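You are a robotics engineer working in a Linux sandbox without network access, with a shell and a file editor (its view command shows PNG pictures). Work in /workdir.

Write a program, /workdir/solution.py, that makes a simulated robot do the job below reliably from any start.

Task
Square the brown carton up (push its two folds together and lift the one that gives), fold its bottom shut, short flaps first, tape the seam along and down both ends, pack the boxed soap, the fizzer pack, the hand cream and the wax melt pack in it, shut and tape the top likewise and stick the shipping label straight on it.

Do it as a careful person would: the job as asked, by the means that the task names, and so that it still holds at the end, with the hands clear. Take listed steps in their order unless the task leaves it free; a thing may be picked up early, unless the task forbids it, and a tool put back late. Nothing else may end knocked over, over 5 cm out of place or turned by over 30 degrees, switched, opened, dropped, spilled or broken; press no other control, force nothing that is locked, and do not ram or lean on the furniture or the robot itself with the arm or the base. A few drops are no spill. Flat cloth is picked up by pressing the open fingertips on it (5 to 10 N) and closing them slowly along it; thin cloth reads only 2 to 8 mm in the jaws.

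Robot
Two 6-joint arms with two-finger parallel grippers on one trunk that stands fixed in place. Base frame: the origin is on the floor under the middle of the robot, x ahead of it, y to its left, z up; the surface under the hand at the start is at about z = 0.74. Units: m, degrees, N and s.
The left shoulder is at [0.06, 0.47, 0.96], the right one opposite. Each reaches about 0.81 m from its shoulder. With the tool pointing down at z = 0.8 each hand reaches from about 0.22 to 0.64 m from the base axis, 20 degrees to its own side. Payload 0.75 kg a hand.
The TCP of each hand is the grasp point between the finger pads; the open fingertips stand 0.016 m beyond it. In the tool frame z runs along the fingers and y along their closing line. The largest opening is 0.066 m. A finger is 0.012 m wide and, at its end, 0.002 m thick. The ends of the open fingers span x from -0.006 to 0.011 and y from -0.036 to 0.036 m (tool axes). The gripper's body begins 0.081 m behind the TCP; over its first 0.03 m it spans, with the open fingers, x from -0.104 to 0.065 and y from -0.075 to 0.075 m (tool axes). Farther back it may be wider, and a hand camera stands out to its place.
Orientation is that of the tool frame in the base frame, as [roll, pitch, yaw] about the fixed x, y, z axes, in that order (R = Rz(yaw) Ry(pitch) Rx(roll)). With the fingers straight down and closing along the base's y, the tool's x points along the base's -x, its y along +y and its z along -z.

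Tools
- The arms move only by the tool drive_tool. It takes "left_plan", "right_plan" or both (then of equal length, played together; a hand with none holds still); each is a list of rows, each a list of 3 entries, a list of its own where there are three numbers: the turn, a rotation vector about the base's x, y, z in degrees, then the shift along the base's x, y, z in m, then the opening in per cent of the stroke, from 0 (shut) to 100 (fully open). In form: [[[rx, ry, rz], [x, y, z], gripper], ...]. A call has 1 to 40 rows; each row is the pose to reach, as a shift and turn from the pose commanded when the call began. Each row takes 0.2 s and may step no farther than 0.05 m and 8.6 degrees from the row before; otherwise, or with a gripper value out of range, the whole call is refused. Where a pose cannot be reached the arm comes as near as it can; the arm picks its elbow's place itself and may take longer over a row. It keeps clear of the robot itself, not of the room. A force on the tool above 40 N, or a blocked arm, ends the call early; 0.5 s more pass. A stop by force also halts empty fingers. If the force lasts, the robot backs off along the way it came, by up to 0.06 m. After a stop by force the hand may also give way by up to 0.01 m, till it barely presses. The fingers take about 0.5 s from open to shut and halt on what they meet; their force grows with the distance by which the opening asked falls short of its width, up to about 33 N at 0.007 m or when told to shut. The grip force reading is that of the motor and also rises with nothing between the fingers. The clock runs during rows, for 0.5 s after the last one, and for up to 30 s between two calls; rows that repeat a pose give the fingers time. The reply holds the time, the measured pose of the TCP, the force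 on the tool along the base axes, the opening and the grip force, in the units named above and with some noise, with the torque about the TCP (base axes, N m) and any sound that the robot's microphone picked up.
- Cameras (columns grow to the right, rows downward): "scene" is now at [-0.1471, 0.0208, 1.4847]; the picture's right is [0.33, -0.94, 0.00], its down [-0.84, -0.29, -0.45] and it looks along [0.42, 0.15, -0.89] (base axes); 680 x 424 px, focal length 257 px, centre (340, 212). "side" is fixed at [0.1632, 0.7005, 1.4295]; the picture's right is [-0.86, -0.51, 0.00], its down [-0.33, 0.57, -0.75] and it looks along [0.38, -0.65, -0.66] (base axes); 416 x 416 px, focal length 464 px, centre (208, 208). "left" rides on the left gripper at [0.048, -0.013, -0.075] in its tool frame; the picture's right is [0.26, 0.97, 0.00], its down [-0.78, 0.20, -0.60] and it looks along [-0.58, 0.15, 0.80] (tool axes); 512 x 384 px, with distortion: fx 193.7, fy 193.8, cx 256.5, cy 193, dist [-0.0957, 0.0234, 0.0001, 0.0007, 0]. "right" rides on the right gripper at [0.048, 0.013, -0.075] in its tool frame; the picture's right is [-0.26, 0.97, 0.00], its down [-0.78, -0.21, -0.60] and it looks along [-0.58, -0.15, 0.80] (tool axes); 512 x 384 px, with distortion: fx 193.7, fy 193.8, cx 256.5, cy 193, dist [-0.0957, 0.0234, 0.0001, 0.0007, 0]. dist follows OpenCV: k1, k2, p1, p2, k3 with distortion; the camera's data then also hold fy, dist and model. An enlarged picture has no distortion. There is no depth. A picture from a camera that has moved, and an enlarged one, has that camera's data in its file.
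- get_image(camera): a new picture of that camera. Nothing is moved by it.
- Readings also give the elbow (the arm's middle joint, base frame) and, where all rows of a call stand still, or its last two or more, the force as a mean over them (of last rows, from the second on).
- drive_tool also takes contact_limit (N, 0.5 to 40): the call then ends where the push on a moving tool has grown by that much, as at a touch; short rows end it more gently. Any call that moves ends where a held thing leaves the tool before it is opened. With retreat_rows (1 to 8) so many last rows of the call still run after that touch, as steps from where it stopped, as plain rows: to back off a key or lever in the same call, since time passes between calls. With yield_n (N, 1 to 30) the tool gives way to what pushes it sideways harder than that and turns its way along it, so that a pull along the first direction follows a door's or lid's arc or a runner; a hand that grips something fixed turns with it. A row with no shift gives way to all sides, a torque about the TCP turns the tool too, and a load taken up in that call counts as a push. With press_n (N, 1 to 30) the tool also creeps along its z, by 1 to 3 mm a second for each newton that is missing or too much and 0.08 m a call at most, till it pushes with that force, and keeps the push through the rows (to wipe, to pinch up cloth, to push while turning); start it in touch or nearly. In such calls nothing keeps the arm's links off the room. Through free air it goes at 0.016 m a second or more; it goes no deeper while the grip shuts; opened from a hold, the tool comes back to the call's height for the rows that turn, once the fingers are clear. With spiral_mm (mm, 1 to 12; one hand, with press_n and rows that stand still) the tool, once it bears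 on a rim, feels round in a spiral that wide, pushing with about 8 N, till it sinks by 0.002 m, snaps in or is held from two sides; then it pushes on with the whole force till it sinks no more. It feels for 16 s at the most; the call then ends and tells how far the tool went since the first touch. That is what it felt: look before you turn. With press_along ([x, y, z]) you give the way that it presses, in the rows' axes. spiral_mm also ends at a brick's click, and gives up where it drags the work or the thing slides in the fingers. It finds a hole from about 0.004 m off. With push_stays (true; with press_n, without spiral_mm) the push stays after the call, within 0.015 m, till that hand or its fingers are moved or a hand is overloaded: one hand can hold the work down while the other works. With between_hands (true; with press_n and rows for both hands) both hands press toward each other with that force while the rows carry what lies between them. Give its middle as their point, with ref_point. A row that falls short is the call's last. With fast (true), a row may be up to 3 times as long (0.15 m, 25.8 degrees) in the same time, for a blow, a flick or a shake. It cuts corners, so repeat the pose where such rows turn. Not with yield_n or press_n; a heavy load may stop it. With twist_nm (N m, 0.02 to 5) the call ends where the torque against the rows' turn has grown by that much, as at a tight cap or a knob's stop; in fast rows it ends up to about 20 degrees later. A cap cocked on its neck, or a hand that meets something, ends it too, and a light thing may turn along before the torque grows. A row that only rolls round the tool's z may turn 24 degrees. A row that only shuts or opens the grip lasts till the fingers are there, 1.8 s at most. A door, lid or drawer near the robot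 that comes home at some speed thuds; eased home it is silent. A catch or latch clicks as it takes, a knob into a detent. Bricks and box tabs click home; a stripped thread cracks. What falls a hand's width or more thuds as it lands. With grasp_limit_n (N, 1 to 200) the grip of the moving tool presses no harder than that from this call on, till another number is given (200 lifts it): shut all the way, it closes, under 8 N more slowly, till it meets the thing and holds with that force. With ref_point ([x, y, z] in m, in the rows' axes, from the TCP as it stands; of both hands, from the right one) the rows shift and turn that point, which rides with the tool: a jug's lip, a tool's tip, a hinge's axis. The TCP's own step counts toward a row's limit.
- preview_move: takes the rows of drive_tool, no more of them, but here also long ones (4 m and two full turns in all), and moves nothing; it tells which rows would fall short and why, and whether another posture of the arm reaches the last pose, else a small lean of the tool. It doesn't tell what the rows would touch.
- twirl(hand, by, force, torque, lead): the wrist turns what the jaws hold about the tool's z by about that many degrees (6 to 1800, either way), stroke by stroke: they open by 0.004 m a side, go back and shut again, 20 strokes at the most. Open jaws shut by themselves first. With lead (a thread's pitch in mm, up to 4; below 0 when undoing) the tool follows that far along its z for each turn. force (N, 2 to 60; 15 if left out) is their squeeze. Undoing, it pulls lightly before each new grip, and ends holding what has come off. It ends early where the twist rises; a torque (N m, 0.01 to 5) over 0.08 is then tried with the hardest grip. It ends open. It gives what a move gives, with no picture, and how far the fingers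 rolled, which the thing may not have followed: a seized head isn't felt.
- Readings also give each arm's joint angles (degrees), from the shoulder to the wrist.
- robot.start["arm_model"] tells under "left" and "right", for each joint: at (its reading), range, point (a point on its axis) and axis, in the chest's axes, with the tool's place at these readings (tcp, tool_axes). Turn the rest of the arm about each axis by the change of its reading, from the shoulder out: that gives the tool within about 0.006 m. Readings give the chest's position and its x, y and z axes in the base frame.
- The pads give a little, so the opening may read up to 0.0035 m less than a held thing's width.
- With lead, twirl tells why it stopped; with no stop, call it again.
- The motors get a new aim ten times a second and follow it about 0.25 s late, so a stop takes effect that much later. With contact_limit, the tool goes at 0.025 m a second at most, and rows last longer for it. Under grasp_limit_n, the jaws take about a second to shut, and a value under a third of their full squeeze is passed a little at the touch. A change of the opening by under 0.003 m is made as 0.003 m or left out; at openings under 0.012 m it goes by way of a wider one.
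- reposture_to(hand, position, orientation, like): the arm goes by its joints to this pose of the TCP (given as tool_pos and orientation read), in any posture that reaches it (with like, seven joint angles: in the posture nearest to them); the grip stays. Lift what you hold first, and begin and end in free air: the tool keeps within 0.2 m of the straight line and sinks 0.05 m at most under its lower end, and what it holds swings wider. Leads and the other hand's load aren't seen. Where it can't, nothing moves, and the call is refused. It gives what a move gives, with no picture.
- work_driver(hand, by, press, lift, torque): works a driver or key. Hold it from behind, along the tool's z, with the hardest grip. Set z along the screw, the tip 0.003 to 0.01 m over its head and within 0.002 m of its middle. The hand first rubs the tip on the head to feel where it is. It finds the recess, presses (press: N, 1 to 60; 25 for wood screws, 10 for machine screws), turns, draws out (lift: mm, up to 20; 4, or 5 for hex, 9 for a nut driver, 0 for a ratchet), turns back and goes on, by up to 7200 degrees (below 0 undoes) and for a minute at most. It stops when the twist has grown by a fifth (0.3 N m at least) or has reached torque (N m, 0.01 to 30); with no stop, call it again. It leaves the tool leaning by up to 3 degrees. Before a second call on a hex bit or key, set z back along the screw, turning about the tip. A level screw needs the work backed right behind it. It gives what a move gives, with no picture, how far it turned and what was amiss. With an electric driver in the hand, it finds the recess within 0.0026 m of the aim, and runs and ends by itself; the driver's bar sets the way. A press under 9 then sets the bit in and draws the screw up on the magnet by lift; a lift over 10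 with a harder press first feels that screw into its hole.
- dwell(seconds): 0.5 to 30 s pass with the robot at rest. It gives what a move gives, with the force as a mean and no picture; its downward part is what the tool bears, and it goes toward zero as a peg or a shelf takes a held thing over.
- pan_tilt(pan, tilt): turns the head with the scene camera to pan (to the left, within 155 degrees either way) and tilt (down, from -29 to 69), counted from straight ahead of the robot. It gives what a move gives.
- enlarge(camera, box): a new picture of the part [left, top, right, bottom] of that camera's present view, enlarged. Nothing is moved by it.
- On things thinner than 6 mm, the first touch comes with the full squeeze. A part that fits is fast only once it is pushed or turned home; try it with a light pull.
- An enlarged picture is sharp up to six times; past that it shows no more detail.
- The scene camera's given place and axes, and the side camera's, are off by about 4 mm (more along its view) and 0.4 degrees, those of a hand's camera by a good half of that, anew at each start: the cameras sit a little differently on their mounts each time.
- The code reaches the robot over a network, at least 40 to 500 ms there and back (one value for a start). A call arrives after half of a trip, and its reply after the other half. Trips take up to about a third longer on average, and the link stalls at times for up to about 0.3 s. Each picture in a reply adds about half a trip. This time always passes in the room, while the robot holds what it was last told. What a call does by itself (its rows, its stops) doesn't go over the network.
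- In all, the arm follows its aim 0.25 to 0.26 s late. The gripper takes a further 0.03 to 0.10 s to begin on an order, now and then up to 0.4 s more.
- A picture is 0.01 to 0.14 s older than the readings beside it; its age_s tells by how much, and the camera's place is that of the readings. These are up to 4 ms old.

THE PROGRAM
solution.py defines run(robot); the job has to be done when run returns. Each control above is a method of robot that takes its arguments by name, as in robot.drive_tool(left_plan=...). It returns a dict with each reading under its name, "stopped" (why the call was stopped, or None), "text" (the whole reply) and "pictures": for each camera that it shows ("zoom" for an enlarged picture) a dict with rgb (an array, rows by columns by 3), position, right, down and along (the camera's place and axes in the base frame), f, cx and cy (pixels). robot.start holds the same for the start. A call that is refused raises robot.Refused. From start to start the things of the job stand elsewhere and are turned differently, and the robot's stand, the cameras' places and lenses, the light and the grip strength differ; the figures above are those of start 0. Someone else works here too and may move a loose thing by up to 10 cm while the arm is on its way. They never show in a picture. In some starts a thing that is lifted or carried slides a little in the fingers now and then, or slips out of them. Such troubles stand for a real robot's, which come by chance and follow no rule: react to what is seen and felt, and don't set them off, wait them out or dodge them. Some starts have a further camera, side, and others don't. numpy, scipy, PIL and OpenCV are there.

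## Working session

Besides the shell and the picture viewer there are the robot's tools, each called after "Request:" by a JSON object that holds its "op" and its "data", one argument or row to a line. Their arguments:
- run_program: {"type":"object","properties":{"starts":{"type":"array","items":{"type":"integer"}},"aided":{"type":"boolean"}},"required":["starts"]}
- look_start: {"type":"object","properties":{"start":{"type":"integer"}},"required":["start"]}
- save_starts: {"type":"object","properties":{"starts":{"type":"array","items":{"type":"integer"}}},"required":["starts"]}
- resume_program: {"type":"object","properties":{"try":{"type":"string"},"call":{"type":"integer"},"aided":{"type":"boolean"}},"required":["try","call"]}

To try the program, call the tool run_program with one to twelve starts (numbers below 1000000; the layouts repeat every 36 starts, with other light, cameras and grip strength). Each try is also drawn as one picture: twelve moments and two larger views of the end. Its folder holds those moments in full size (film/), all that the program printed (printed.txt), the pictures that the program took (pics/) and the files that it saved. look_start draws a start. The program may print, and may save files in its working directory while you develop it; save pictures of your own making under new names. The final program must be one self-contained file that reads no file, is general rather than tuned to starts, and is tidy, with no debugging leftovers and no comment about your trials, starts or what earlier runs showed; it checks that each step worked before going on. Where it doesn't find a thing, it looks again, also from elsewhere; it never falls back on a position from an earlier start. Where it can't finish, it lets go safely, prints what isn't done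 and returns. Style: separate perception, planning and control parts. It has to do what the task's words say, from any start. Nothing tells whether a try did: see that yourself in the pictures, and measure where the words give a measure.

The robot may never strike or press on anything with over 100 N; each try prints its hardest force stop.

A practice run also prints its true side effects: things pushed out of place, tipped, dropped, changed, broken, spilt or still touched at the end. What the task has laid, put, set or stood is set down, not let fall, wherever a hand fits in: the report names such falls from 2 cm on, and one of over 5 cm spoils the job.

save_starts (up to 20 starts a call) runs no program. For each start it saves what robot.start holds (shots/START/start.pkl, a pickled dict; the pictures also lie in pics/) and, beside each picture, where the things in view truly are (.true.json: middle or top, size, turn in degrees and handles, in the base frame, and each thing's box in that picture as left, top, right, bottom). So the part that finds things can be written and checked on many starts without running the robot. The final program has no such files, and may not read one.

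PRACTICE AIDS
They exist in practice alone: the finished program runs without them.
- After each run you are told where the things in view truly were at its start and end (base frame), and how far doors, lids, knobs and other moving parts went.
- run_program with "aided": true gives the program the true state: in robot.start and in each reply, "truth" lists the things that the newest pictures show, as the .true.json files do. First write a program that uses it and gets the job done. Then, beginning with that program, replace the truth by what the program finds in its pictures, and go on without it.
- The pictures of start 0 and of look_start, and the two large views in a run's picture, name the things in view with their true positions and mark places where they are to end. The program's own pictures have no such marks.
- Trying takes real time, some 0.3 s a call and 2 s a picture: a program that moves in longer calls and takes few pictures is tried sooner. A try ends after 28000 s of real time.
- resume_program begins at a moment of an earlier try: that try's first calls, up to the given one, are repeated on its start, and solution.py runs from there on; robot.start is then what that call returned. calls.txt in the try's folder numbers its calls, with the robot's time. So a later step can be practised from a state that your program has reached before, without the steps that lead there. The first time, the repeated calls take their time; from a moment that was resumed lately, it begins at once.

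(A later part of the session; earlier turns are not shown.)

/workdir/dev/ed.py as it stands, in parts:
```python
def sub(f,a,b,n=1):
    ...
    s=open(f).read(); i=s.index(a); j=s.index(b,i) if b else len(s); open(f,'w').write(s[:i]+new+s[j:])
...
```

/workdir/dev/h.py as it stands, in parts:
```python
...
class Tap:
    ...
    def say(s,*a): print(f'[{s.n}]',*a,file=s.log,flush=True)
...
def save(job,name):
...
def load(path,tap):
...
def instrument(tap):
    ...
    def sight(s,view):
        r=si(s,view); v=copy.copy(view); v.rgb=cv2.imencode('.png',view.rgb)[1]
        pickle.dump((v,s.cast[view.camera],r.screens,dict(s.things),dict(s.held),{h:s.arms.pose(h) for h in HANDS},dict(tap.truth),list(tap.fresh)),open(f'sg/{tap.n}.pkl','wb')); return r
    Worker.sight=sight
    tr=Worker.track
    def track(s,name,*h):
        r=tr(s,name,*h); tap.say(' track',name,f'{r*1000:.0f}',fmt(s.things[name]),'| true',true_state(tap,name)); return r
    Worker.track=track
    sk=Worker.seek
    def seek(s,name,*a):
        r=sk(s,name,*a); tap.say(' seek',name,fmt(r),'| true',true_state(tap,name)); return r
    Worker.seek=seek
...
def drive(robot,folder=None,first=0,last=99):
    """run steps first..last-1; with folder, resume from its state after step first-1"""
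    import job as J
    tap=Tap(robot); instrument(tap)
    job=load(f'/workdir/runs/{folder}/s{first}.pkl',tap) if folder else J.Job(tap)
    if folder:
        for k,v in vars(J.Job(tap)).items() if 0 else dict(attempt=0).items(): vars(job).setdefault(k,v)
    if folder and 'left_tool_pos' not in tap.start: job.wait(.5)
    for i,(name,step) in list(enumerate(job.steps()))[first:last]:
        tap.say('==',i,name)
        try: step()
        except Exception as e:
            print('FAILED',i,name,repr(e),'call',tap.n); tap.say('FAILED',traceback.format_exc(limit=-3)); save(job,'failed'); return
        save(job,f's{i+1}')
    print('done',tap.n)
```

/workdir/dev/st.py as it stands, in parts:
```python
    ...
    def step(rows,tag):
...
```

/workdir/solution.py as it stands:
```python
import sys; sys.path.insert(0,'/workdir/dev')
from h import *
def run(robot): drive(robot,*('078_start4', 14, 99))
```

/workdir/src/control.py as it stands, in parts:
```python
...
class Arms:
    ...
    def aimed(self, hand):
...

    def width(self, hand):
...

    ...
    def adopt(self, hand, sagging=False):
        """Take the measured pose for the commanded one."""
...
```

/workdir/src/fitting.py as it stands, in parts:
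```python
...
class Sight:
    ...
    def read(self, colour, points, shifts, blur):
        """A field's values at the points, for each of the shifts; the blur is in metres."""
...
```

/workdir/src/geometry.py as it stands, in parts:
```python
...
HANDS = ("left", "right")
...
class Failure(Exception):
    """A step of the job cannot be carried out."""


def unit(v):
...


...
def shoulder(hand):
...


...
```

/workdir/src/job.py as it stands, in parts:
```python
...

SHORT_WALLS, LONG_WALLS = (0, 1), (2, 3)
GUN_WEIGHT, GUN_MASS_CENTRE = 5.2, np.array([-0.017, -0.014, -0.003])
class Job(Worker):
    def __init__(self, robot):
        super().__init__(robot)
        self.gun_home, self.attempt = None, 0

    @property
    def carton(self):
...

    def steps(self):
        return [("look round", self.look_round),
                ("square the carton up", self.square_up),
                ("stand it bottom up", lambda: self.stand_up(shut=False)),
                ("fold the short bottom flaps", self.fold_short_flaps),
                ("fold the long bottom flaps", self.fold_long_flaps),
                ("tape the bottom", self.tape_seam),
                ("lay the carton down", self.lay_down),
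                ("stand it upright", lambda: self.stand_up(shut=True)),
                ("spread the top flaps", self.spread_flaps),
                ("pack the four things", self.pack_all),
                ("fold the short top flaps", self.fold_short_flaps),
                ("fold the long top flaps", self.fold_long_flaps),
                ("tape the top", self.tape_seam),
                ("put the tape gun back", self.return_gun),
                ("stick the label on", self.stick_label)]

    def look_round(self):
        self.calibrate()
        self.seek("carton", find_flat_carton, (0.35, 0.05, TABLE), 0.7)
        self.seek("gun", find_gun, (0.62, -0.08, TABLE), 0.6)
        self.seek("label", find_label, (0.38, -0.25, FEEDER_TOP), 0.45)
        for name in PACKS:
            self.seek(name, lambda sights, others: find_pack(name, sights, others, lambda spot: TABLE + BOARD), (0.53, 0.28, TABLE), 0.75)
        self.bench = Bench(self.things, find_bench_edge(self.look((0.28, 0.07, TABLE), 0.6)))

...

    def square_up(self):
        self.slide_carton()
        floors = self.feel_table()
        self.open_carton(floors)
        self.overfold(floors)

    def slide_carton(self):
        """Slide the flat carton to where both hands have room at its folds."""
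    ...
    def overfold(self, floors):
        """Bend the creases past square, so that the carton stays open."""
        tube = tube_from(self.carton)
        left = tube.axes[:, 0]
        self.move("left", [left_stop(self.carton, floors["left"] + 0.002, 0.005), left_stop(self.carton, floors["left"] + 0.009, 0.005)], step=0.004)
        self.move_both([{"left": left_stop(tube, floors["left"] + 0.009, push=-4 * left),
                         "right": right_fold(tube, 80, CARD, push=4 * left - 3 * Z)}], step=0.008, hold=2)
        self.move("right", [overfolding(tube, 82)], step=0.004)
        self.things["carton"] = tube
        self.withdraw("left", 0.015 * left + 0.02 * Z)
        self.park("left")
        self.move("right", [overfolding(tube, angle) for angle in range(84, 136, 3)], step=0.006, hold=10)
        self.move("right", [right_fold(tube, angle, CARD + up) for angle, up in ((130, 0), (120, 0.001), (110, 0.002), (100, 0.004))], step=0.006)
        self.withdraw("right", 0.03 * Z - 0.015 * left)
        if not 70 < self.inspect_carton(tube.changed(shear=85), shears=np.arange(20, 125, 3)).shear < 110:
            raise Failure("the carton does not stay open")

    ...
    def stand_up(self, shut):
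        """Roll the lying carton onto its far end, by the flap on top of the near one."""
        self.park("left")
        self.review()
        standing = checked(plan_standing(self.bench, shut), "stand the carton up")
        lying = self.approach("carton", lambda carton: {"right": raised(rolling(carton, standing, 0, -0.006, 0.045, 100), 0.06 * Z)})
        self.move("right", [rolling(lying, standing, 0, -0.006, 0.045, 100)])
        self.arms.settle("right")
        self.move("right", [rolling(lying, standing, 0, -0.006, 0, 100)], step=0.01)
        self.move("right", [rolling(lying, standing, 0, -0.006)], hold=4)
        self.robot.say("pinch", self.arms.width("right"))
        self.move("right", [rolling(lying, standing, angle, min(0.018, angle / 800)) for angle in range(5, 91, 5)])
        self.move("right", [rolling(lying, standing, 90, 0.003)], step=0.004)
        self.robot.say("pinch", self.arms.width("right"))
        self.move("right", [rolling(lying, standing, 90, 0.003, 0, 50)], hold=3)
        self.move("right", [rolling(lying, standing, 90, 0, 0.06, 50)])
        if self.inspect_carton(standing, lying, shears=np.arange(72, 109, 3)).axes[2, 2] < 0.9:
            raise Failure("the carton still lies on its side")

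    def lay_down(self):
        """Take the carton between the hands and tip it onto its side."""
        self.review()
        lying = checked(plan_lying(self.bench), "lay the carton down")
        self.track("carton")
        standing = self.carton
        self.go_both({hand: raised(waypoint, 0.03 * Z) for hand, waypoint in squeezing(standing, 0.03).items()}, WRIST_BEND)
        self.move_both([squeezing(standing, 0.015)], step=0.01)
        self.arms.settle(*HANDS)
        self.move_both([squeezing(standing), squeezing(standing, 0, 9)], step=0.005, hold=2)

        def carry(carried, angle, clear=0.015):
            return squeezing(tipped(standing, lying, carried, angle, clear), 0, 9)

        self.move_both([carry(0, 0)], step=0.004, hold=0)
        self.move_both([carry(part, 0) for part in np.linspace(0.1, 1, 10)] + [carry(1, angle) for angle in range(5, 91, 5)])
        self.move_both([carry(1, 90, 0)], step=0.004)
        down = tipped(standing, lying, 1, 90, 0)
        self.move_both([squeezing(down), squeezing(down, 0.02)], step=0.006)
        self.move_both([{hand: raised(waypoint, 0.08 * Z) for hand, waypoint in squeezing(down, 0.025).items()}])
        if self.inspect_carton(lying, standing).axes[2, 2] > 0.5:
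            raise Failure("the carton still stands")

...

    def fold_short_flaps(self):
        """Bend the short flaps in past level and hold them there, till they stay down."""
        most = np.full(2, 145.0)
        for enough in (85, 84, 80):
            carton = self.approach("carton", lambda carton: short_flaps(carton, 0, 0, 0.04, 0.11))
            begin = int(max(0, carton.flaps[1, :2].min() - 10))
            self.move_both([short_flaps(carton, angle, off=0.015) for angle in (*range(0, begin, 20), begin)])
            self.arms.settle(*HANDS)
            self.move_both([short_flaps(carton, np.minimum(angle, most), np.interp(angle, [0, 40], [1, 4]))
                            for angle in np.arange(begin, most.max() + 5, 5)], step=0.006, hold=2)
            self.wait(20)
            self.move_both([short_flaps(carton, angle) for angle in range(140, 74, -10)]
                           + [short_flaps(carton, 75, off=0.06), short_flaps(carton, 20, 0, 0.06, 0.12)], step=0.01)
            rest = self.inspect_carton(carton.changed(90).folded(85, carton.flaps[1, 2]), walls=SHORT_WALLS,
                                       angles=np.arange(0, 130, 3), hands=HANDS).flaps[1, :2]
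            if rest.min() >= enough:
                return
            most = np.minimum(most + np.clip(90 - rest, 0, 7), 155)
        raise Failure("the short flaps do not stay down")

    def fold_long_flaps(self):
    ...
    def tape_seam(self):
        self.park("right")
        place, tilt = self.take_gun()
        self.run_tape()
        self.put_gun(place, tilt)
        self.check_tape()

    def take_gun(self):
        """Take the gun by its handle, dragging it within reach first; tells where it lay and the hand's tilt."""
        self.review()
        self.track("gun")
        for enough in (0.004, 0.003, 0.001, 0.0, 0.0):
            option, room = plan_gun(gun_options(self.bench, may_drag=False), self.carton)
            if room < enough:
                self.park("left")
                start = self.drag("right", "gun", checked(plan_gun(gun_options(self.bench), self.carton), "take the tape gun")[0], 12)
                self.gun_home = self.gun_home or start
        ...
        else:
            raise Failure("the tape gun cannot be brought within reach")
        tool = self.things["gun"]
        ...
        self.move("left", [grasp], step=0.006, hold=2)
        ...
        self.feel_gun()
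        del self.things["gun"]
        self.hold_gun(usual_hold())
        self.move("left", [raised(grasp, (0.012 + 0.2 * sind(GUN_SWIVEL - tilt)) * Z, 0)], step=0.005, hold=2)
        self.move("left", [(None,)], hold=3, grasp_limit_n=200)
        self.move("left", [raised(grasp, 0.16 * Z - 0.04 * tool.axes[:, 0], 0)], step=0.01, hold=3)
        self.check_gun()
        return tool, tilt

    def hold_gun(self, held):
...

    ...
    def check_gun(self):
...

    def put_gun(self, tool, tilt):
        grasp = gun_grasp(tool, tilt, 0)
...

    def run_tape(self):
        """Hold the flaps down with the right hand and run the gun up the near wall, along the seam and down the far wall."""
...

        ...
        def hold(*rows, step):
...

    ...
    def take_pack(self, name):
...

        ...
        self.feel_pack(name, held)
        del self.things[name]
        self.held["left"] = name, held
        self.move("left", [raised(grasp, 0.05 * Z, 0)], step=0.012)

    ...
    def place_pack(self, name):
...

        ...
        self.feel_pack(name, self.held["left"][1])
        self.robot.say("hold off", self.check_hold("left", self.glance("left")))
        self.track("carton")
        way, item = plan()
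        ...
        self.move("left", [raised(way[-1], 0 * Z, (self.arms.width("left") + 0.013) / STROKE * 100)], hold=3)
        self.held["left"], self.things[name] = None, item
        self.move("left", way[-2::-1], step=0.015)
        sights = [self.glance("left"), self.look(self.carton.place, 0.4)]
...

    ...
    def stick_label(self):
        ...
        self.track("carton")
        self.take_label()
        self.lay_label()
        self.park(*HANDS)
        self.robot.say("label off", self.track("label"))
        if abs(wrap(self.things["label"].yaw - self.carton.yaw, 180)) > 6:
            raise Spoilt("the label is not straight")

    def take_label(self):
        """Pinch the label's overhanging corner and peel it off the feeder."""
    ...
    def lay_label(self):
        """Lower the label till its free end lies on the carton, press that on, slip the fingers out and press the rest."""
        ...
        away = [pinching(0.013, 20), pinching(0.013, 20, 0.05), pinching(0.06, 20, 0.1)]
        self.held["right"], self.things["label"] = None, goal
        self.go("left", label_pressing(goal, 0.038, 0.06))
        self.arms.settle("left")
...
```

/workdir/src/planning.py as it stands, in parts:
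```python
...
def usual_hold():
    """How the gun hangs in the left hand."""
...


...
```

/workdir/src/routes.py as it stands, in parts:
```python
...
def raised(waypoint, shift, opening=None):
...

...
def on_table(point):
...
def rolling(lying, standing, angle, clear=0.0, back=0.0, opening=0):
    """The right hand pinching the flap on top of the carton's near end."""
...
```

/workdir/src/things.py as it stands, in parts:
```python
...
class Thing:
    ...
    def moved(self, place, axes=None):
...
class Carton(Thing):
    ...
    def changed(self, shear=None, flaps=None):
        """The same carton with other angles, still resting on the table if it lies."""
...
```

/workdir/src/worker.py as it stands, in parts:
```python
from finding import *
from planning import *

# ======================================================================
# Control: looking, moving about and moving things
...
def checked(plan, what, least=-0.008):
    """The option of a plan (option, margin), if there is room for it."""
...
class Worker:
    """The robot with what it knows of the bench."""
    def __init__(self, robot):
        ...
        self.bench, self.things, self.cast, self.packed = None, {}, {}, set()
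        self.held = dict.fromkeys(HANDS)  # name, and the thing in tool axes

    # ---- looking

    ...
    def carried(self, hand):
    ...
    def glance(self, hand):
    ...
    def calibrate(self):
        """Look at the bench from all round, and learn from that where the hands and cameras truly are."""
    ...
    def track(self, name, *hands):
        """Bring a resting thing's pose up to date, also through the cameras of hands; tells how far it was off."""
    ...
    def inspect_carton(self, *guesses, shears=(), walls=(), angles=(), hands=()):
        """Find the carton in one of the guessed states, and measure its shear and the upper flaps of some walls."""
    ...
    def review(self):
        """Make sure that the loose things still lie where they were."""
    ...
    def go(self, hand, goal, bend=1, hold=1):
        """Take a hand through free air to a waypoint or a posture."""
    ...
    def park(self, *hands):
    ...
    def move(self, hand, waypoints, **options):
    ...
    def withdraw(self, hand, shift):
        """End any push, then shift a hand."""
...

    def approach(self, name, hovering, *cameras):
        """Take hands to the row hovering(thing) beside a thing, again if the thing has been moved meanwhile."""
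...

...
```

```bash
cd /workdir && dev/p <<'E'
sub('src/geometry.py','''    """A step of the job cannot be carried out."""
''','''    """A step of the job has not worked."""


class Spoilt(Failure):
    """A step has gone wrong in a way that trying again cannot mend."""
''')
sub('src/worker.py','''        self.held = dict.fromkeys(HANDS)  # name, and the thing in tool axes
''','''        self.held = dict.fromkeys(HANDS)  # name, and the thing in tool axes
        self.taken = dict.fromkeys(HANDS)  # the thing as it lay, and the waypoint at which it was gripped
''')
sub('src/worker.py','''    def approach(self, name,''','''    def pick_up(self, hand, name, held, grasp):
        self.held[hand], self.taken[hand] = (name, held), (self.things.pop(name), grasp)

    def give_up(self, hand, thing):
        self.things[self.held[hand][0]], self.held[hand] = thing, None
        self.arms.load[hand], self.arms.point[hand] = (0.0, np.zeros(3)), np.zeros(3)

    def put_back(self, hand):
        """Set a held thing down where it was taken."""
        thing, grasp = self.taken[hand]
        opening, grasp = grasp[2], raised(grasp, 0 * Z, 0)
        self.go(hand, raised(grasp, 0.16 * Z + 0.04 * unit(on_table(shoulder(hand)) - on_table(grasp[0]))))
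        self.move(hand, [raised(grasp, 0.02 * Z)], step=0.008)
        self.move(hand, [(*grasp[:3], -4 * Z)], step=0.004, hold=2)
        self.give_up(hand, thing)
        self.move(hand, [raised(grasp, 0 * Z, opening)], hold=3)
        self.withdraw(hand, 0.06 * Z)

    def back_off(self):
        """After a trouble: take the hands away from whatever they touch, and put back what they hold."""
        for hand in HANDS:
            self.arms.adopt(hand)
            if self.held[hand] and self.held[hand][0] != "label" and self.arms.width(hand) < 0.01:
                self.give_up(hand, self.taken[hand][0].moved(np.r_[self.carried(hand).place[:2], self.taken[hand][0].place[2]]))
            opening = self.arms.grip[hand] if self.held[hand] else max(self.arms.grip[hand], 20)
            self.arms.move(**{hand: [(None, None, opening)]}, hold=3)
        for hand in HANDS:
            p, R = self.arms.aimed(hand)
            back = 0 * Z if self.held[hand] else -0.05 * R[:, 2]
            with contextlib.suppress(Failure):
                self.move(hand, [(p + back, R), (p + back + np.clip(1.0 - p[2], 0, 0.08) * Z, R)], step=0.01)
        for hand in sorted(HANDS, key=lambda hand: self.held[hand] is not None):
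            if self.held[hand] and self.held[hand][0] != "label":
                self.put_back(hand)
            self.park(hand)

    def approach(self, name,''')
sub('src/worker.py','from planning import *\n','from planning import *\nimport contextlib\n')

sub('src/job.py','''                ("fold the short bottom flaps", self.fold_short_flaps),
                ("fold the long bottom flaps", self.fold_long_flaps),
''','''                ("fold the bottom shut", self.fold_flaps),
''')
sub('src/job.py','''                ("fold the short top flaps", self.fold_short_flaps),
                ("fold the long top flaps", self.fold_long_flaps),
''','''                ("fold the top shut", self.fold_flaps),
''')
sub('src/job.py','''    def look_round(self):
        self.calibrate()
''','''    def carry_out(self, name, step):
        """Try a step a few times; tells whether it worked."""
        for self.attempt in range(ATTEMPTS):
            try:
                step()
                return True
            except (Failure, self.robot.Refused) as trouble:
                print(f"Trying to {name}: {trouble}.")
                self.robot.say("TROUBLE", __import__("traceback").format_exc(limit=-3))
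                for _ in range(2):
                    with contextlib.suppress(Failure, self.robot.Refused):
                        self.back_off()
                        break
                if isinstance(trouble, Spoilt):
                    break
        return False

    def look_round(self):
        self.calibrate()
''')
sub('src/job.py','SHORT_WALLS, LONG_WALLS =','ATTEMPTS = 4\nSHORT_WALLS, LONG_WALLS =')
sub('src/job.py','''    def square_up(self):
        self.slide_carton()
''','''    def square_up(self):
        if self.attempt:
            self.inspect_carton(*(self.carton.changed(shear) for shear in (2, 30, 85)), shears=np.arange(2, 125, 3))
            if 70 < self.carton.shear < 110:
                return
        self.slide_carton()
''')
sub('src/job.py','''        self.park("left")
        self.review()
        standing = checked(plan_standing''','''        self.park("left")
        if self.attempt and self.stands():
            return
        self.review()
        standing = checked(plan_standing''')
sub('src/job.py','''        if self.inspect_carton(standing, lying, shears=np.arange(72, 109, 3)).axes[2, 2] < 0.9:
            raise Failure("the carton still lies on its side")
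''','''        if not self.stands():
            raise Failure("the carton still lies on its side")

    def stands(self):
        """Whether the carton, which was to be turned, stands on an end."""
        return self.inspect_carton(*self.turning or [self.carton], shears=np.arange(72, 109, 3)).axes[2, 2] > 0.7
''')
sub('src/job.py','''        self.move("right", [rolling(lying, standing, 0, -0.006, 0.045, 100)])
''','''        self.turning = standing, lying
        self.move("right", [rolling(lying, standing, 0, -0.006, 0.045, 100)])
''')
sub('src/job.py','''        self.review()
        lying = checked(plan_lying''','''        if self.attempt and not self.stands():
            return
        self.review()
        lying = checked(plan_lying''')
sub('src/job.py','''        standing = self.carton
        self.go_both''','''        standing = self.carton
        self.turning = standing, lying
        self.go_both''')
sub('src/job.py','if self.inspect_carton(lying, standing).axes[2, 2] > 0.5:','if self.stands():')
sub('src/job.py','''        self.gun_home, self.attempt = None, 0
''','''        self.gun_home, self.attempt = None, 0
        self.turning = None  # the carton before and after the turn that it is being given
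''')
sub('src/job.py','''        for self.attempt in range(ATTEMPTS):
''','''        self.turning = None
        for self.attempt in range(ATTEMPTS):
''')
sub('src/job.py','''    def fold_short_flaps(self):
''','''    def fold_flaps(self):
        self.fold_short_flaps()
        self.fold_long_flaps()

    def fold_short_flaps(self):
''')
sub('src/job.py','''        place, tilt = self.take_gun()
        self.run_tape()
        self.put_gun(place, tilt)
''','''        self.take_gun()
        self.run_tape()
        self.put_back("left")
''')
sub('src/job.py','dragging it within reach first; tells where it lay and the hand\'s tilt."""','dragging it within reach first."""')
sub('src/job.py','''        del self.things["gun"]
        self.hold_gun(usual_hold())
''','''        self.pick_up("left", "gun", usual_hold(), grasp)
        self.hold_gun(usual_hold())
''')
sub('src/job.py','''        self.check_gun()
        return tool, tilt
''','''        self.check_gun()
''')
betw('src/job.py','    def put_gun(','    def run_tape(','')
sub('src/job.py','''        del self.things[name]
        self.held["left"] = name, held
''','''        self.pick_up("left", name, held, grasp)
''')
sub('src/job.py','''        self.held["left"], self.things[name] = None, item
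''','''        self.give_up("left", item)
''')
sub('src/job.py','''        self.held["right"], self.things["label"] = None, goal
''','''        self.give_up("right", goal)
''')
sub('src/job.py','''        self.robot.say("hold off", self.check_hold("left", self.glance("left")))
''','''        self.check_hold("left", self.glance("left"))
''')
sub('src/job.py','''        self.robot.say("label off", self.track("label"))
''','''        self.track("label")
''')
sub('src/job.py','''        self.take_label()
        self.lay_label()
''','''        if not self.held["right"]:
            self.take_label()
        self.lay_label()
''')
open('src/job.py','a').write('''

def run(robot):
    job = Job(robot)
    steps = job.steps()
    while steps and job.carry_out(*steps[0]):
        steps.pop(0)
    print("Not done: " + "; ".join(name for name, _ in steps) + "." if steps else "The carton is packed, taped and labelled.")
''')
betw('dev/h.py','''        try: step()''','''        save(job,f's{i+1}')''','''        try: ok=job.carry_out(name,step)
        except Exception as e:
            print('CRASH',traceback.format_exc(limit=-4)); ok=False
        if not ok: print('FAILED',i,name,'call',tap.n); tap.say('FAILED'); save(job,'failed'); return
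''')
sub('dev/h.py','''    sk=Worker.seek
''','''    ck=Worker.check_hold
    def check_hold(s,hand,*a):
        r=ck(s,hand,*a); tap.say(' hold',s.held[hand][0],f'{r*1000:.0f}'); return r
    Worker.check_hold=check_hold
    sk=Worker.seek
''')
note('main loop carry_out/back_off written; steps now: 0 look,1 square,2 stand,3 fold,4 tape,5 lay,6 upright,7 spread,8 pack,9 fold,10 tape,11 gun,12 label')
E
cat dev/ed.py; grep -n "def run_tape" -B6 src/job.py; tail -25 dev/h.py
cat > build.py <<'E'
"""concatenate src into one file, without the debugging lines"""
import re,sys,ast
ORDER='geometry control things vision fitting finding routes planning worker job'.split()
HEAD='''"""Squares a carton up, tapes its bottom, packs four things in it, tapes its top and labels it."""

import contextlib
import copy
import functools
import itertools

import cv2
import numpy as np
from scipy import sparse
from scipy.sparse.linalg import spsolve
from scipy.spatial.transform import Rotation
'''
out=[HEAD]
for m in ORDER:
    lines=[l for l in open(f'/workdir/src/{m}.py').read().split('\n') if not re.match(r'(import|from) ',l) and 'robot.say(' not in l and not l.endswith('# dev')]
    out.append('\n'.join(lines).strip('\n')+'\n')
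text=out[0]+'\n'+'\n\n'.join(out[1:])
ast.parse(text)
open(sys.argv[1] if len(sys.argv)>1 else '/workdir/solution.py','w').write(text)
print(len(text.split('\n')),'lines')
E
sed -i 's/^\(        t = in_hand(Thing(\[\], np.zeros(3), np.eye(3)).*\)$/\1  # dev/' src/job.py; python build.py /tmp/sol.py && python -m pyflakes /tmp/sol.py 2>&1 | head
```

```text
def sub(f,a,b,n=1):
    f='/workdir/src/'+f+'.py' if '/' not in f else f
    s=open(f).read(); assert a in s,(f,a); open(f,'w').write(s.replace(a,b) if n==0 else s.replace(a,b,n))
def between(f,a,b,new):
    f='/workdir/src/'+f+'.py' if '/' not in f else f
    s=open(f).read(); i=s.index(a); j=s.index(b,i) if b else len(s); open(f,'w').write(s[:i]+new+s[j:])
def stub(*a): open('/workdir/solution.py','w').write(f"import sys; sys.path.insert(0,'/workdir/dev')\nfrom h import *\ndef run(robot): drive(robot,*{a!r})\n")
def note(t): open('/workdir/NOTES.md','a').write('- '+t+'\n')
295-        self.feel_gun()
296-        self.check_hold("left", self.glance("left"), np.outer((-5, -2.5, 0, 2.5, 5), Z))
297-        self.hold_gun(self.held["left"][1])
298-        t = in_hand(Thing([], np.zeros(3), np.eye(3)), self.held["left"][1].place, self.held["left"][1].axes)
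299-        self.robot.say("tcp in gun", t.place * 1000, "swivel", np.degrees(np.arctan2(t.axes[0, 2], -t.axes[2, 2])))
300-
301:    def run_tape(self):
    ck=Worker.check_hold
    def check_hold(s,hand,*a):
        r=ck(s,hand,*a); tap.say(' hold',s.held[hand][0],f'{r*1000:.0f}'); return r
    Worker.check_hold=check_hold
    sk=Worker.seek
    def seek(s,name,*a):
        r=sk(s,name,*a); tap.say(' seek',name,fmt(r),'| true',true_state(tap,name)); return r
    Worker.seek=seek
import traceback
def drive(robot,folder=None,first=0,last=99):
    """run steps first..last-1; with folder, resume from its state after step first-1"""
    import job as J
    tap=Tap(robot); instrument(tap)
    job=load(f'/workdir/runs/{folder}/s{first}.pkl',tap) if folder else J.Job(tap)
    if folder:
        for k,v in vars(J.Job(tap)).items() if 0 else dict(attempt=0).items(): vars(job).setdefault(k,v)
    if folder and 'left_tool_pos' not in tap.start: job.wait(.5)
    for i,(name,step) in list(enumerate(job.steps()))[first:last]:
        tap.say('==',i,name)
        try: ok=job.carry_out(name,step)
        except Exception as e:
            print('CRASH',traceback.format_exc(limit=-4)); ok=False
        if not ok: print('FAILED',i,name,'call',tap.n); tap.say('FAILED'); save(job,'failed'); return
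        save(job,f's{i+1}')
    print('done',tap.n)
2353 lines
python3.13: No module named pyflakes
```

```bash
cd /workdir && dev/p <<'E'
stub(None,0,99)
E
cat solution.py; nproc; free -g | head -2
```

```text
import sys; sys.path.insert(0,'/workdir/dev')
from h import *
def run(robot): drive(robot,*(None, 0, 99))
2
               total        used        free      shared  buff/cache   available
Mem:               3           0           3           0           0           3
```

Request:
{"op": "run_program", "data": {
  "starts": [0,1,2],
  "aided": true
}}

```text
start 0: the program ran to its end; ended at 279 s after 98 calls; force stops 4, the hardest at 44 N; side effects: none; picture: runs/080_start0/film.png
truly, at the start (base frame, m): brown carton middle [0.364, 0.083, 0.742], turned -95.0 degrees; boxed soap middle [0.486, 0.356, 0.763], turned -94.0 degrees; brown carton inside top [0.319, 0.087, 0.818], turned -95.0 degrees; fizzer pack middle [0.479, 0.253, 0.767], turned -94.0 degrees; hand cream middle [0.568, 0.349, 0.764], turned -94.0 degrees; wax melt pack middle [0.559, 0.244, 0.761], turned -94.0 degrees; shipping label middle [0.32, -0.256, 0.815], turned -100.0 degrees; brown carton back wall middle [0.352, -0.066, 0.751], turned to 178.0 degrees (shut 90.0, open 0.0); brown carton back bottom flap middle [0.263, -0.059, 0.751], turned to 0.0 degrees (shut 90.0, open 0.0); brown carton back top flap middle [0.44, -0.073, 0.751], turned to 0.0 degrees (shut 90.0, open 0.0); label feeder middle [0.345, -0.26, 0.777], turned -100.0 degrees; brown carton front bottom flap middle [0.275, 0.09, 0.742], turned to 0.0 degrees (shut 90.0, open 0.0); brown carton left wall middle [0.366, 0.118, 0.748], turned to 2.0 degrees (shut 90.0, open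 0.0); brown carton front top flap middle [0.452, 0.076, 0.742], turned to 0.0 degrees (shut 90.0, open 0.0); brown carton left bottom flap middle [0.282, 0.125, 0.748], turned to 0.0 degrees (shut 90.0, open 0.0); brown carton left top flap middle [0.451, 0.112, 0.748], turned to 0.0 degrees (shut 90.0, open 0.0)
truly, at the end (base frame, m): brown carton middle [0.352, 0.099, 0.742], turned -91.0 degrees; boxed soap middle [0.486, 0.356, 0.763], turned -94.0 degrees; brown carton inside top [0.307, 0.1, 0.818], turned -91.0 degrees; fizzer pack middle [0.479, 0.253, 0.767], turned -94.0 degrees; hand cream middle [0.568, 0.349, 0.764], turned -94.0 degrees; wax melt pack middle [0.559, 0.244, 0.761], turned -94.0 degrees; shipping label middle [0.32, -0.256, 0.815], turned -100.0 degrees; pink rosette middle [0.538, 0.474, 0.786], turned -90.0 degrees; hat box price card middle [0.612, 0.47, 0.783], turned -90.0 degrees; green foam riser middle [0.618, 0.577, 0.777], turned -90.0 degrees; greeting card pick middle [0.678, 0.472, 0.805], turned -90.0 degrees
truly, parts that move: brown carton back wall turns from 90 (shut) to 0 (open) degrees: 178 at the start, 178 to 178 on the way, 178 at the end; brown carton back bottom flap turns from 90 (shut) to 0 (open) degrees: 0 at the start, 0 to 0 on the way, 0 at the end; brown carton back top flap turns from 90 (shut) to 0 (open) degrees: 0 at the start, 0 to 0 on the way, 0 at the end; brown carton front bottom flap turns from 90 (shut) to 0 (open) degrees: 0 at the start, 0 to 0 on the way, 0 at the end; brown carton left wall turns from 90 (shut) to 0 (open) degrees: 2 at the start, 2 to 2 on the way, 2 at the end; brown carton front top flap turns from 90 (shut) to 0 (open) degrees: 0 at the start, 0 to 0 on the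 way, 0 at the end; brown carton left bottom flap turns from 90 (shut) to 0 (open) degrees: 0 at the start, 0 to 0 on the way, 0 at the end; brown carton left top flap turns from 90 (shut) to 0 (open) degrees: 0 at the start, 0 to 0 on the way, 0 at the end
Trying to square the carton up: a move ended early: stopped in row 10 (right hand): the force on the tool passed its limit at 44 N (the readings are from after the stop); the commanded pose is now the measured one.
Trying to square the carton up: a move ended early: stopped in row 6 (right hand): the force on the tool passed its limit at 40 N (the readings are from after the stop); the commanded pose is now the measured one.
Trying to square the carton up: a move ended early: stopped in row 11 (right hand): the force on the tool passed its limit at 42 N (the readings are from after the stop); the commanded pose is now the measured one.
Trying to square the carton up: a move ended early: stopped in row 10 (right hand): the force on the tool passed its limit at 40 N (the readings are from after the stop); the commanded pose is now the measured one.
FAILED 1 square the carton up call 98

start 1: the program ran to its end; ended at 754 s after 307 calls; force stops 1, the hardest at 40 N; side effects: none; picture: runs/080_start1/film.png
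truly, at the start (base frame, m): brown carton middle [0.422, 0.118, 0.742], turned -104.0 degrees; boxed soap middle [0.525, 0.412, 0.763], turned -163.0 degrees; brown carton inside top [0.378, 0.129, 0.818], turned -104.0 degrees; fizzer pack middle [0.426, 0.382, 0.767], turned -163.0 degrees; hand cream middle [0.547, 0.333, 0.764], turned -163.0 degrees; wax melt pack middle [0.446, 0.305, 0.761], turned -163.0 degrees; shipping label middle [0.323, -0.207, 0.815], turned -94.0 degrees; brown carton back bottom flap middle [0.298, -0.006, 0.751], turned to 0.0 degrees (shut 90.0, open 0.0); brown carton back wall middle [0.385, -0.028, 0.751], turned to 178.0 degrees (shut 90.0, open 0.0); brown carton front bottom flap middle [0.335, 0.14, 0.742], turned to 0.0 degrees (shut 90.0, open 0.0); brown carton back top flap middle [0.471, -0.05, 0.751], turned to 0.0 degrees (shut 90.0, open 0.0); brown carton left bottom flap middle [0.348, 0.173, 0.748], turned to 0.0 degrees (shut 90.0, open 0.0); label feeder middle [0.349, -0.208, 0.777], turned -94.0 degrees; pink rosette middle [0.538, 0.524, 0.786], turned -90.0 degrees; brown carton left wall middle [0.43, 0.152, 0.748], turned to 2.0 degrees (shut 90.0, open 0.0); order board middle [0.487, 0.359, 0.744], turned -163.0 degrees
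truly, at the end (base frame, m): brown carton middle [0.265, 0.117, 0.866], turned -128.0 degrees; boxed soap middle [0.528, 0.418, 0.763], turned -167.0 degrees; brown carton inside top [0.325, 0.07, 0.911], turned -128.0 degrees; fizzer pack middle [0.426, 0.394, 0.767], turned -167.0 degrees; hand cream middle [0.544, 0.338, 0.764], turned -167.0 degrees; wax melt pack middle [0.442, 0.316, 0.761], turned -167.0 degrees; shipping label middle [0.323, -0.206, 0.815], turned -94.0 degrees; pink rosette middle [0.538, 0.524, 0.786], turned -90.0 degrees; hat box price card middle [0.612, 0.52, 0.783], turned -90.0 degrees; greeting card pick middle [0.678, 0.522, 0.805], turned -90.0 degrees; green foam riser middle [0.618, 0.627, 0.777], turned -90.0 degrees
truly, parts that move: brown carton back bottom flap turns from 90 (shut) to 0 (open) degrees: 0 at the start, -7 to 90.3 on the way, 53 at the end; brown carton back wall turns from 90 (shut) to 0 (open) degrees: 178 at the start, 45 to 178 on the way, 92.6 at the end; brown carton front bottom flap turns from 90 (shut) to 0 (open) degrees: 0 at the start, 0 to 90.3 on the way, 53 at the end; brown carton back top flap turns from 90 (shut) to 0 (open) degrees: 0 at the start, 0 to 1.4 on the way, 1.3 at the end; brown carton left bottom flap turns from 90 (shut) to 0 (open) degrees: 0 at the start, 0 to 150.7 on the way, 91.6 at the end; brown carton left wall turns from 90 (shut) to 0 (open) degrees: 2 at the start, 2 to 135 on the way, 87.4 at the end; brown carton left top flap turns from 90 (shut) to 0 (open) degrees: 0 at the start, 0 to 0 on the way, 0 at the end; brown carton front top flap turns from 90 (shut) to 0 (open) degrees: 0 at the start, -0.1 to 0.9 on the way, -0.1 at the end
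Trying to square the carton up: a move ended early: stopped in row 14 (right hand): the force on the tool passed its limit at 40 N (the readings are from after the stop); the commanded pose is now the measured one.
Trying to tape the bottom: the tape gun cannot be brought within reach.
Trying to tape the bottom: the tape gun's handle is not between the fingers.
Trying to tape the bottom: the tape gun's handle is not between the fingers.
Trying to tape the bottom: the tape gun's handle is not between the fingers.
FAILED 4 tape the bottom call 307

start 2: the program ran to its end; ended at 1328 s after 436 calls; force stops 3, the hardest at 42 N; side effects: tape gun is still touched; order carton back top is still touched; picture: runs/080_start2/film.png
truly, at the start (base frame, m): brown carton middle [0.343, 0.183, 0.742], turned -87.0 degrees; boxed soap middle [0.705, 0.406, 0.763], turned 171.0 degrees; brown carton inside top [0.298, 0.18, 0.818], turned -87.0 degrees; fizzer pack middle [0.603, 0.423, 0.767], turned 171.0 degrees; hand cream middle [0.69, 0.325, 0.764], turned 171.0 degrees; wax melt pack middle [0.587, 0.344, 0.761], turned 171.0 degrees; shipping label middle [0.366, -0.224, 0.815], turned -88.0 degrees; pink rosette middle [0.488, 0.524, 0.786], turned -90.0 degrees; brown carton back bottom flap middle [0.262, 0.028, 0.751], turned to 0.0 degrees (shut 90.0, open 0.0); brown carton back wall middle [0.351, 0.033, 0.751], turned to 178.0 degrees (shut 90.0, open 0.0); hat box price card middle [0.562, 0.52, 0.783], turned -90.0 degrees; brown carton back top flap middle [0.44, 0.038, 0.751], turned to 0.0 degrees (shut 90.0, open 0.0); brown carton front bottom flap middle [0.254, 0.178, 0.742], turned to 0.0 degrees (shut 90.0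, open 0.0); brown carton left bottom flap middle [0.256, 0.213, 0.748], turned to 0.0 degrees (shut 90.0, open 0.0); greeting card pick middle [0.628, 0.522, 0.805], turned -90.0 degrees; brown carton left wall middle [0.341, 0.218, 0.748], turned to 2.0 degrees (shut 90.0, open 0.0)
truly, at the end (base frame, m): brown carton middle [0.626, 0.15, 0.792], turned -125.0 degrees; boxed soap middle [0.566, 0.14, 0.762], turned 55.0 degrees; brown carton inside top [0.563, 0.194, 0.748], turned -125.0 degrees; fizzer pack middle [0.523, 0.216, 0.765], turned 45.0 degrees; hand cream middle [0.628, 0.211, 0.763], turned -127.0 degrees; wax melt pack middle [0.578, 0.278, 0.76], turned -127.0 degrees; shipping label middle [0.366, -0.224, 0.815], turned -88.0 degrees; red tape gun middle [0.621, -0.011, 0.849], turned -72.0 degrees; brown carton right top flap middle [0.523, 0.135, 0.837], turned to 93.3 degrees (shut 90.0, open 0.0); brown carton right wall middle [0.5, 0.105, 0.792], turned to 91.6 degrees (shut 90.0, open 0.0); brown carton front top flap middle [0.594, 0.172, 0.843], turned to 90.3 degrees (shut 90.0, open 0.0); brown carton front bottom flap middle [0.594, 0.172, 0.742], turned to 90.0 degrees (shut 90.0, open 0.0); brown carton back top flap middle [0.534, 0.22, 0.843], turned to 90.6 degrees (shut 90.0, open 0.0); brown carton left top flap middle [0.606, 0.257, 0.834], turned to 98.0 degrees (shut 90.0, open 0.0); carton leaflet middle [0.809, 0.01, 0.873], turned -88.0 degrees; brown carton back bottom flap middle [0.534, 0.22, 0.742], turned to 90.0 degrees (shut 90.0, open 0.0)
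truly, parts that move: brown carton back bottom flap turns from 90 (shut) to 0 (open) degrees: 0 at the start, -7 to 90.4 on the way, 90 at the end; brown carton back wall turns from 90 (shut) to 0 (open) degrees: 178 at the start, 45 to 178 on the way, 88.4 at the end; brown carton back top flap turns from 90 (shut) to 0 (open) degrees: 0 at the start, -97.3 to 90.6 on the way, 90.6 at the end; brown carton front bottom flap turns from 90 (shut) to 0 (open) degrees: 0 at the start, 0 to 90.4 on the way, 90 at the end; brown carton left bottom flap turns from 90 (shut) to 0 (open) degrees: 0 at the start, 0 to 151.7 on the way, 89.7 at the end; brown carton left wall turns from 90 (shut) to 0 (open) degrees: 2 at the start, 2 to 135 on the way, 91.6 at the end; brown carton left top flap turns from 90 (shut) to 0 (open) degrees: 0 at the start, -0.1 to 141.6 on the way, 98 at the end; brown carton front top flap turns from 90 (shut) to 0 (open) degrees: 0 at the start, -113.4 to 90.6 on the way, 90.3 at the end
Trying to tape the top: a move ended early: stopped in row 20 (left hand): the force on the tool passed its limit at 40 N (the readings are from after the stop); the commanded pose is now the measured one.
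CRASH Traceback (most recent call last):
  File "/workdir/src/job.py", line 249, in tape_seam
    self.take_gun()
    ~~~~~~~~~~~~~^^
  File "/workdir/src/job.py", line 257, in take_gun
    self.track("gun")
    ~~~~~~~~~~^^^^^^^
  File "/workdir/dev/h.py", line 71, in track
    r=tr(s,name,*h); tap.say(' track',name,f'{r*1000:.0f}',fmt(s.things[name]),'| true',true_state(tap,name)); return r
  File "/workdir/src/worker.py", line 118, in track
    thing, others = self.things[name], self.round_about(name)
                    ~~~~~~~~~~~^^^^^^
KeyError: 'gun'

FAILED 10 tape the top call 436
```

```bash
cd /workdir; cat dev/l dev/t; dev/l 080_start0 45 100 | head -50; W=260 dev/t 080_start0 50 72
```

```text
#!/bin/bash
# l RUN [from [to]] : compact dev.log
d=$(ls -d /workdir/runs/$1* | head -1)
awk -v a=${2:-0} -v b=${3:-9999} '{n=substr($1,2)+0} /^\[/ && n>=a && n<=b' $d/dev.log | grep -v -E '  fit|heard: (rip, )*rip.\]$|SAVED|transit' | sed -E 's/np.float64//g; s/ +/ /g; s/array//g' | cut -c1-${W:-150}
#!/bin/bash
d=$(ls -d /workdir/runs/$1* | head -1)
awk -v a=${2:-0} -v b=${3:-9999} '{n=substr($1,2)+0} n>=a && n<=b' $d/trace.log | cut -c1-${W:-200}
[45] seek gun (0.674,-0.055,0.769 y-95.6) | true 
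[46] seek label (0.314,-0.255,0.815 y-9.7) | true [ 0.32 -0.256 0.815] y-100.0 t0
[47] seek boxed soap (0.478,0.357,0.763 y86.5) | true [0.486 0.356 0.763] y-94.0 t0
[48] seek fizzer pack (0.471,0.253,0.767 y-94.3) | true [0.479 0.253 0.767] y-94.0 t0
[49] seek hand cream (0.560,0.349,0.764 y-93.9) | true [0.568 0.349 0.764] y-94.0 t0
[50] seek wax melt pack (0.550,0.245,0.761 y-94.0) | true [0.559 0.244 0.761] y-94.0 t0
[51] == 1 square the carton up
[51] plan square the carton up 1 (0.330,0.050,0.746 y97.0) sh2 fl[0, 0, 0, 0]
[55] track carton 0 (0.351,0.010,0.746 y85.7) sh2 fl[0, 0, 0, 0] | true [0.364, 0.083, 0.742] y-95.0 t0 lew=2
[56] drive_tool ['stopped in row 10 (right hand): the force on the tool passed its limit at 44 N (the readings are from after the stop); the commanded
[56] TROUBLE Traceback (most recent call last):
[63] seek carton (0.350,0.015,0.746 y86.7) sh2 fl[0, 0, 0, 0] | true [0.359, 0.089, 0.742] y-93.0 t0
[63] plan square the carton up 0 (0.330,0.050,0.746 y90.0) sh2 fl[0, 0, 0, 0]
[67] track carton 0 (0.349,0.015,0.746 y86.7) sh2 fl[0, 0, 0, 0] | true [0.359, 0.089, 0.742] y-93.0 t0 lew=2
[68] drive_tool ['stopped in row 6 (right hand): the force on the tool passed its limit at 40 N (the readings are from after the stop); the commanded 
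[68] TROUBLE Traceback (most recent call last):
[75] seek carton (0.349,0.015,0.746 y86.7) sh2 fl[0, 0, 0, 0] | true [0.359, 0.089, 0.742] y-93.0 t0
[75] plan square the carton up 0 (0.330,0.050,0.746 y90.0) sh2 fl[0, 0, 0, 0]
[79] track carton 0 (0.349,0.015,0.746 y86.7) sh2 fl[0, 0, 0, 0] | true [0.359, 0.089, 0.742] y-93.0 t0 lew=2
[80] drive_tool ['stopped in row 11 (right hand): the force on the tool passed its limit at 42 N (the readings are from after the stop); the commanded
[80] TROUBLE Traceback (most recent call last):
[87] seek carton (0.348,0.019,0.746 y87.5) sh2 fl[0, 0, 0, 0] | true [0.356, 0.093, 0.742] y-93.0 t0
[87] plan square the carton up 0 (0.330,0.050,0.746 y90.0) sh2 fl[0, 0, 0, 0]
[91] track carton 2 (0.346,0.019,0.746 y87.5) sh2 fl[0, 0, 0, 0] | true [0.356, 0.093, 0.742] y-93.0 t0 lew=2
[92] drive_tool ['stopped in row 10 (right hand): the force on the tool passed its limit at 40 N (the readings are from after the stop); the commanded
[92] TROUBLE Traceback (most recent call last):
[98] FAILED
[52] L p[364.2,146.6,805.7] lag[-2.4,-2.1,-1.5] push[0,0,0] F[1,-1,1] w0 | [0.364, 0.083, 0.742] y-95.0 t0 lew=2
[53] R p[343.8,-131.7,809.6] lag[-2.6,2.1,-4.1] push[0,0,0] F[1,1,2] w0 | [0.364, 0.083, 0.742] y-95.0 t0 lew=2
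[54] R p[340.9,-131.1,804.1] lag[0.3,1.5,1.5] push[0,0,0] F[0,0,1] w0 | [0.364, 0.083, 0.742] y-95.0 t0 lew=2
[56] L p[357.0,150.4,766.1] lag[0.0,0.0,0.0] push[0,0,0] F[-4,2,0] w0 R p[339.6,-128.8,774.3] lag[0.0,0.0,0.0] push[0,0,0] F[1,1,2] w0 | [0.359, 0.089, 0.742] y-93.0 t0 lew=2
[57] L p[357.7,148.9,768.1] lag[-0.7,1.5,-2.0] push[0,0,0] F[-1,1,-3] w13 | [0.359, 0.089, 0.742] y-93.0 t0 lew=2
[58] R p[340.6,-129.0,775.5] lag[-0.8,0.2,-1.2] push[0,0,0] F[0,0,-2] w13 | [0.359, 0.089, 0.742] y-93.0 t0 lew=2
[59] L p[360.9,153.8,900.7] lag[-3.9,5.6,-5.4] push[0,0,0] F[-1,0,-2] w13 | [0.359, 0.089, 0.742] y-93.0 t0 lew=2
[60] R p[340.6,-149.6,906.7] lag[-1.3,-0.7,-7.3] push[0,0,0] F[0,0,-2] w13 | [0.359, 0.089, 0.742] y-93.0 t0 lew=2
[61] L p[346.3,598.1,1104.5] lag[-1.8,4.6,-10.0] push[0,0,0] F[1,1,-1] w13 | [0.359, 0.089, 0.742] y-93.0 t0 lew=2
[62] R p[347.7,-598.3,1104.8] lag[-3.2,-4.3,-10.3] push[0,0,0] F[1,0,-2] w13 | [0.359, 0.089, 0.742] y-93.0 t0
[64] L p[362.0,144.1,810.7] lag[-4.5,5.5,-6.5] push[0,0,0] F[0,-1,2] w0 | [0.359, 0.089, 0.742] y-93.0 t0 lew=2
[65] R p[344.8,-123.1,813.6] lag[-3.4,-1.6,-8.0] push[0,0,0] F[1,1,2] w0 | [0.359, 0.089, 0.742] y-93.0 t0 lew=2
[66] L p[359.0,149.9,803.6] lag[-1.6,-0.3,0.6] push[0,0,0] F[2,-1,1] w0 R p[342.3,-125.6,805.5] lag[-0.8,0.9,0.0] push[0,0,0] F[1,0,2] w0 | [0.359, 0.089, 0.742] y-93.0 t0 lew=2
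[68] L p[356.7,152.2,768.1] lag[0.0,0.0,0.0] push[0,0,0] F[1,-2,-4] w0 R p[339.8,-127.3,773.3] lag[0.0,0.0,0.0] push[0,0,0] F[0,0,2] w0 | [0.359, 0.089, 0.742] y-93.0 t0 lew=2
[69] L p[359.1,149.4,776.3] lag[-2.4,2.8,-8.1] push[0,0,0] F[2,-2,-2] w13 | [0.359, 0.089, 0.742] y-93.0 t0 lew=2
[70] R p[339.7,-126.5,774.8] lag[0.1,-0.8,-1.5] push[0,0,0] F[1,0,-3] w13 | [0.359, 0.089, 0.742] y-93.0 t0 lew=2
[71] L p[361.7,156.5,911.6] lag[-4.5,4.2,-14.2] push[0,0,0] F[0,0,-3] w13 | [0.359, 0.089, 0.742] y-93.0 t0 lew=2
[72] R p[341.3,-146.3,907.7] lag[-2.9,-1.8,-9.0] push[0,0,0] F[0,1,-3] w13 | [0.359, 0.089, 0.742] y-93.0 t0 lew=2
```

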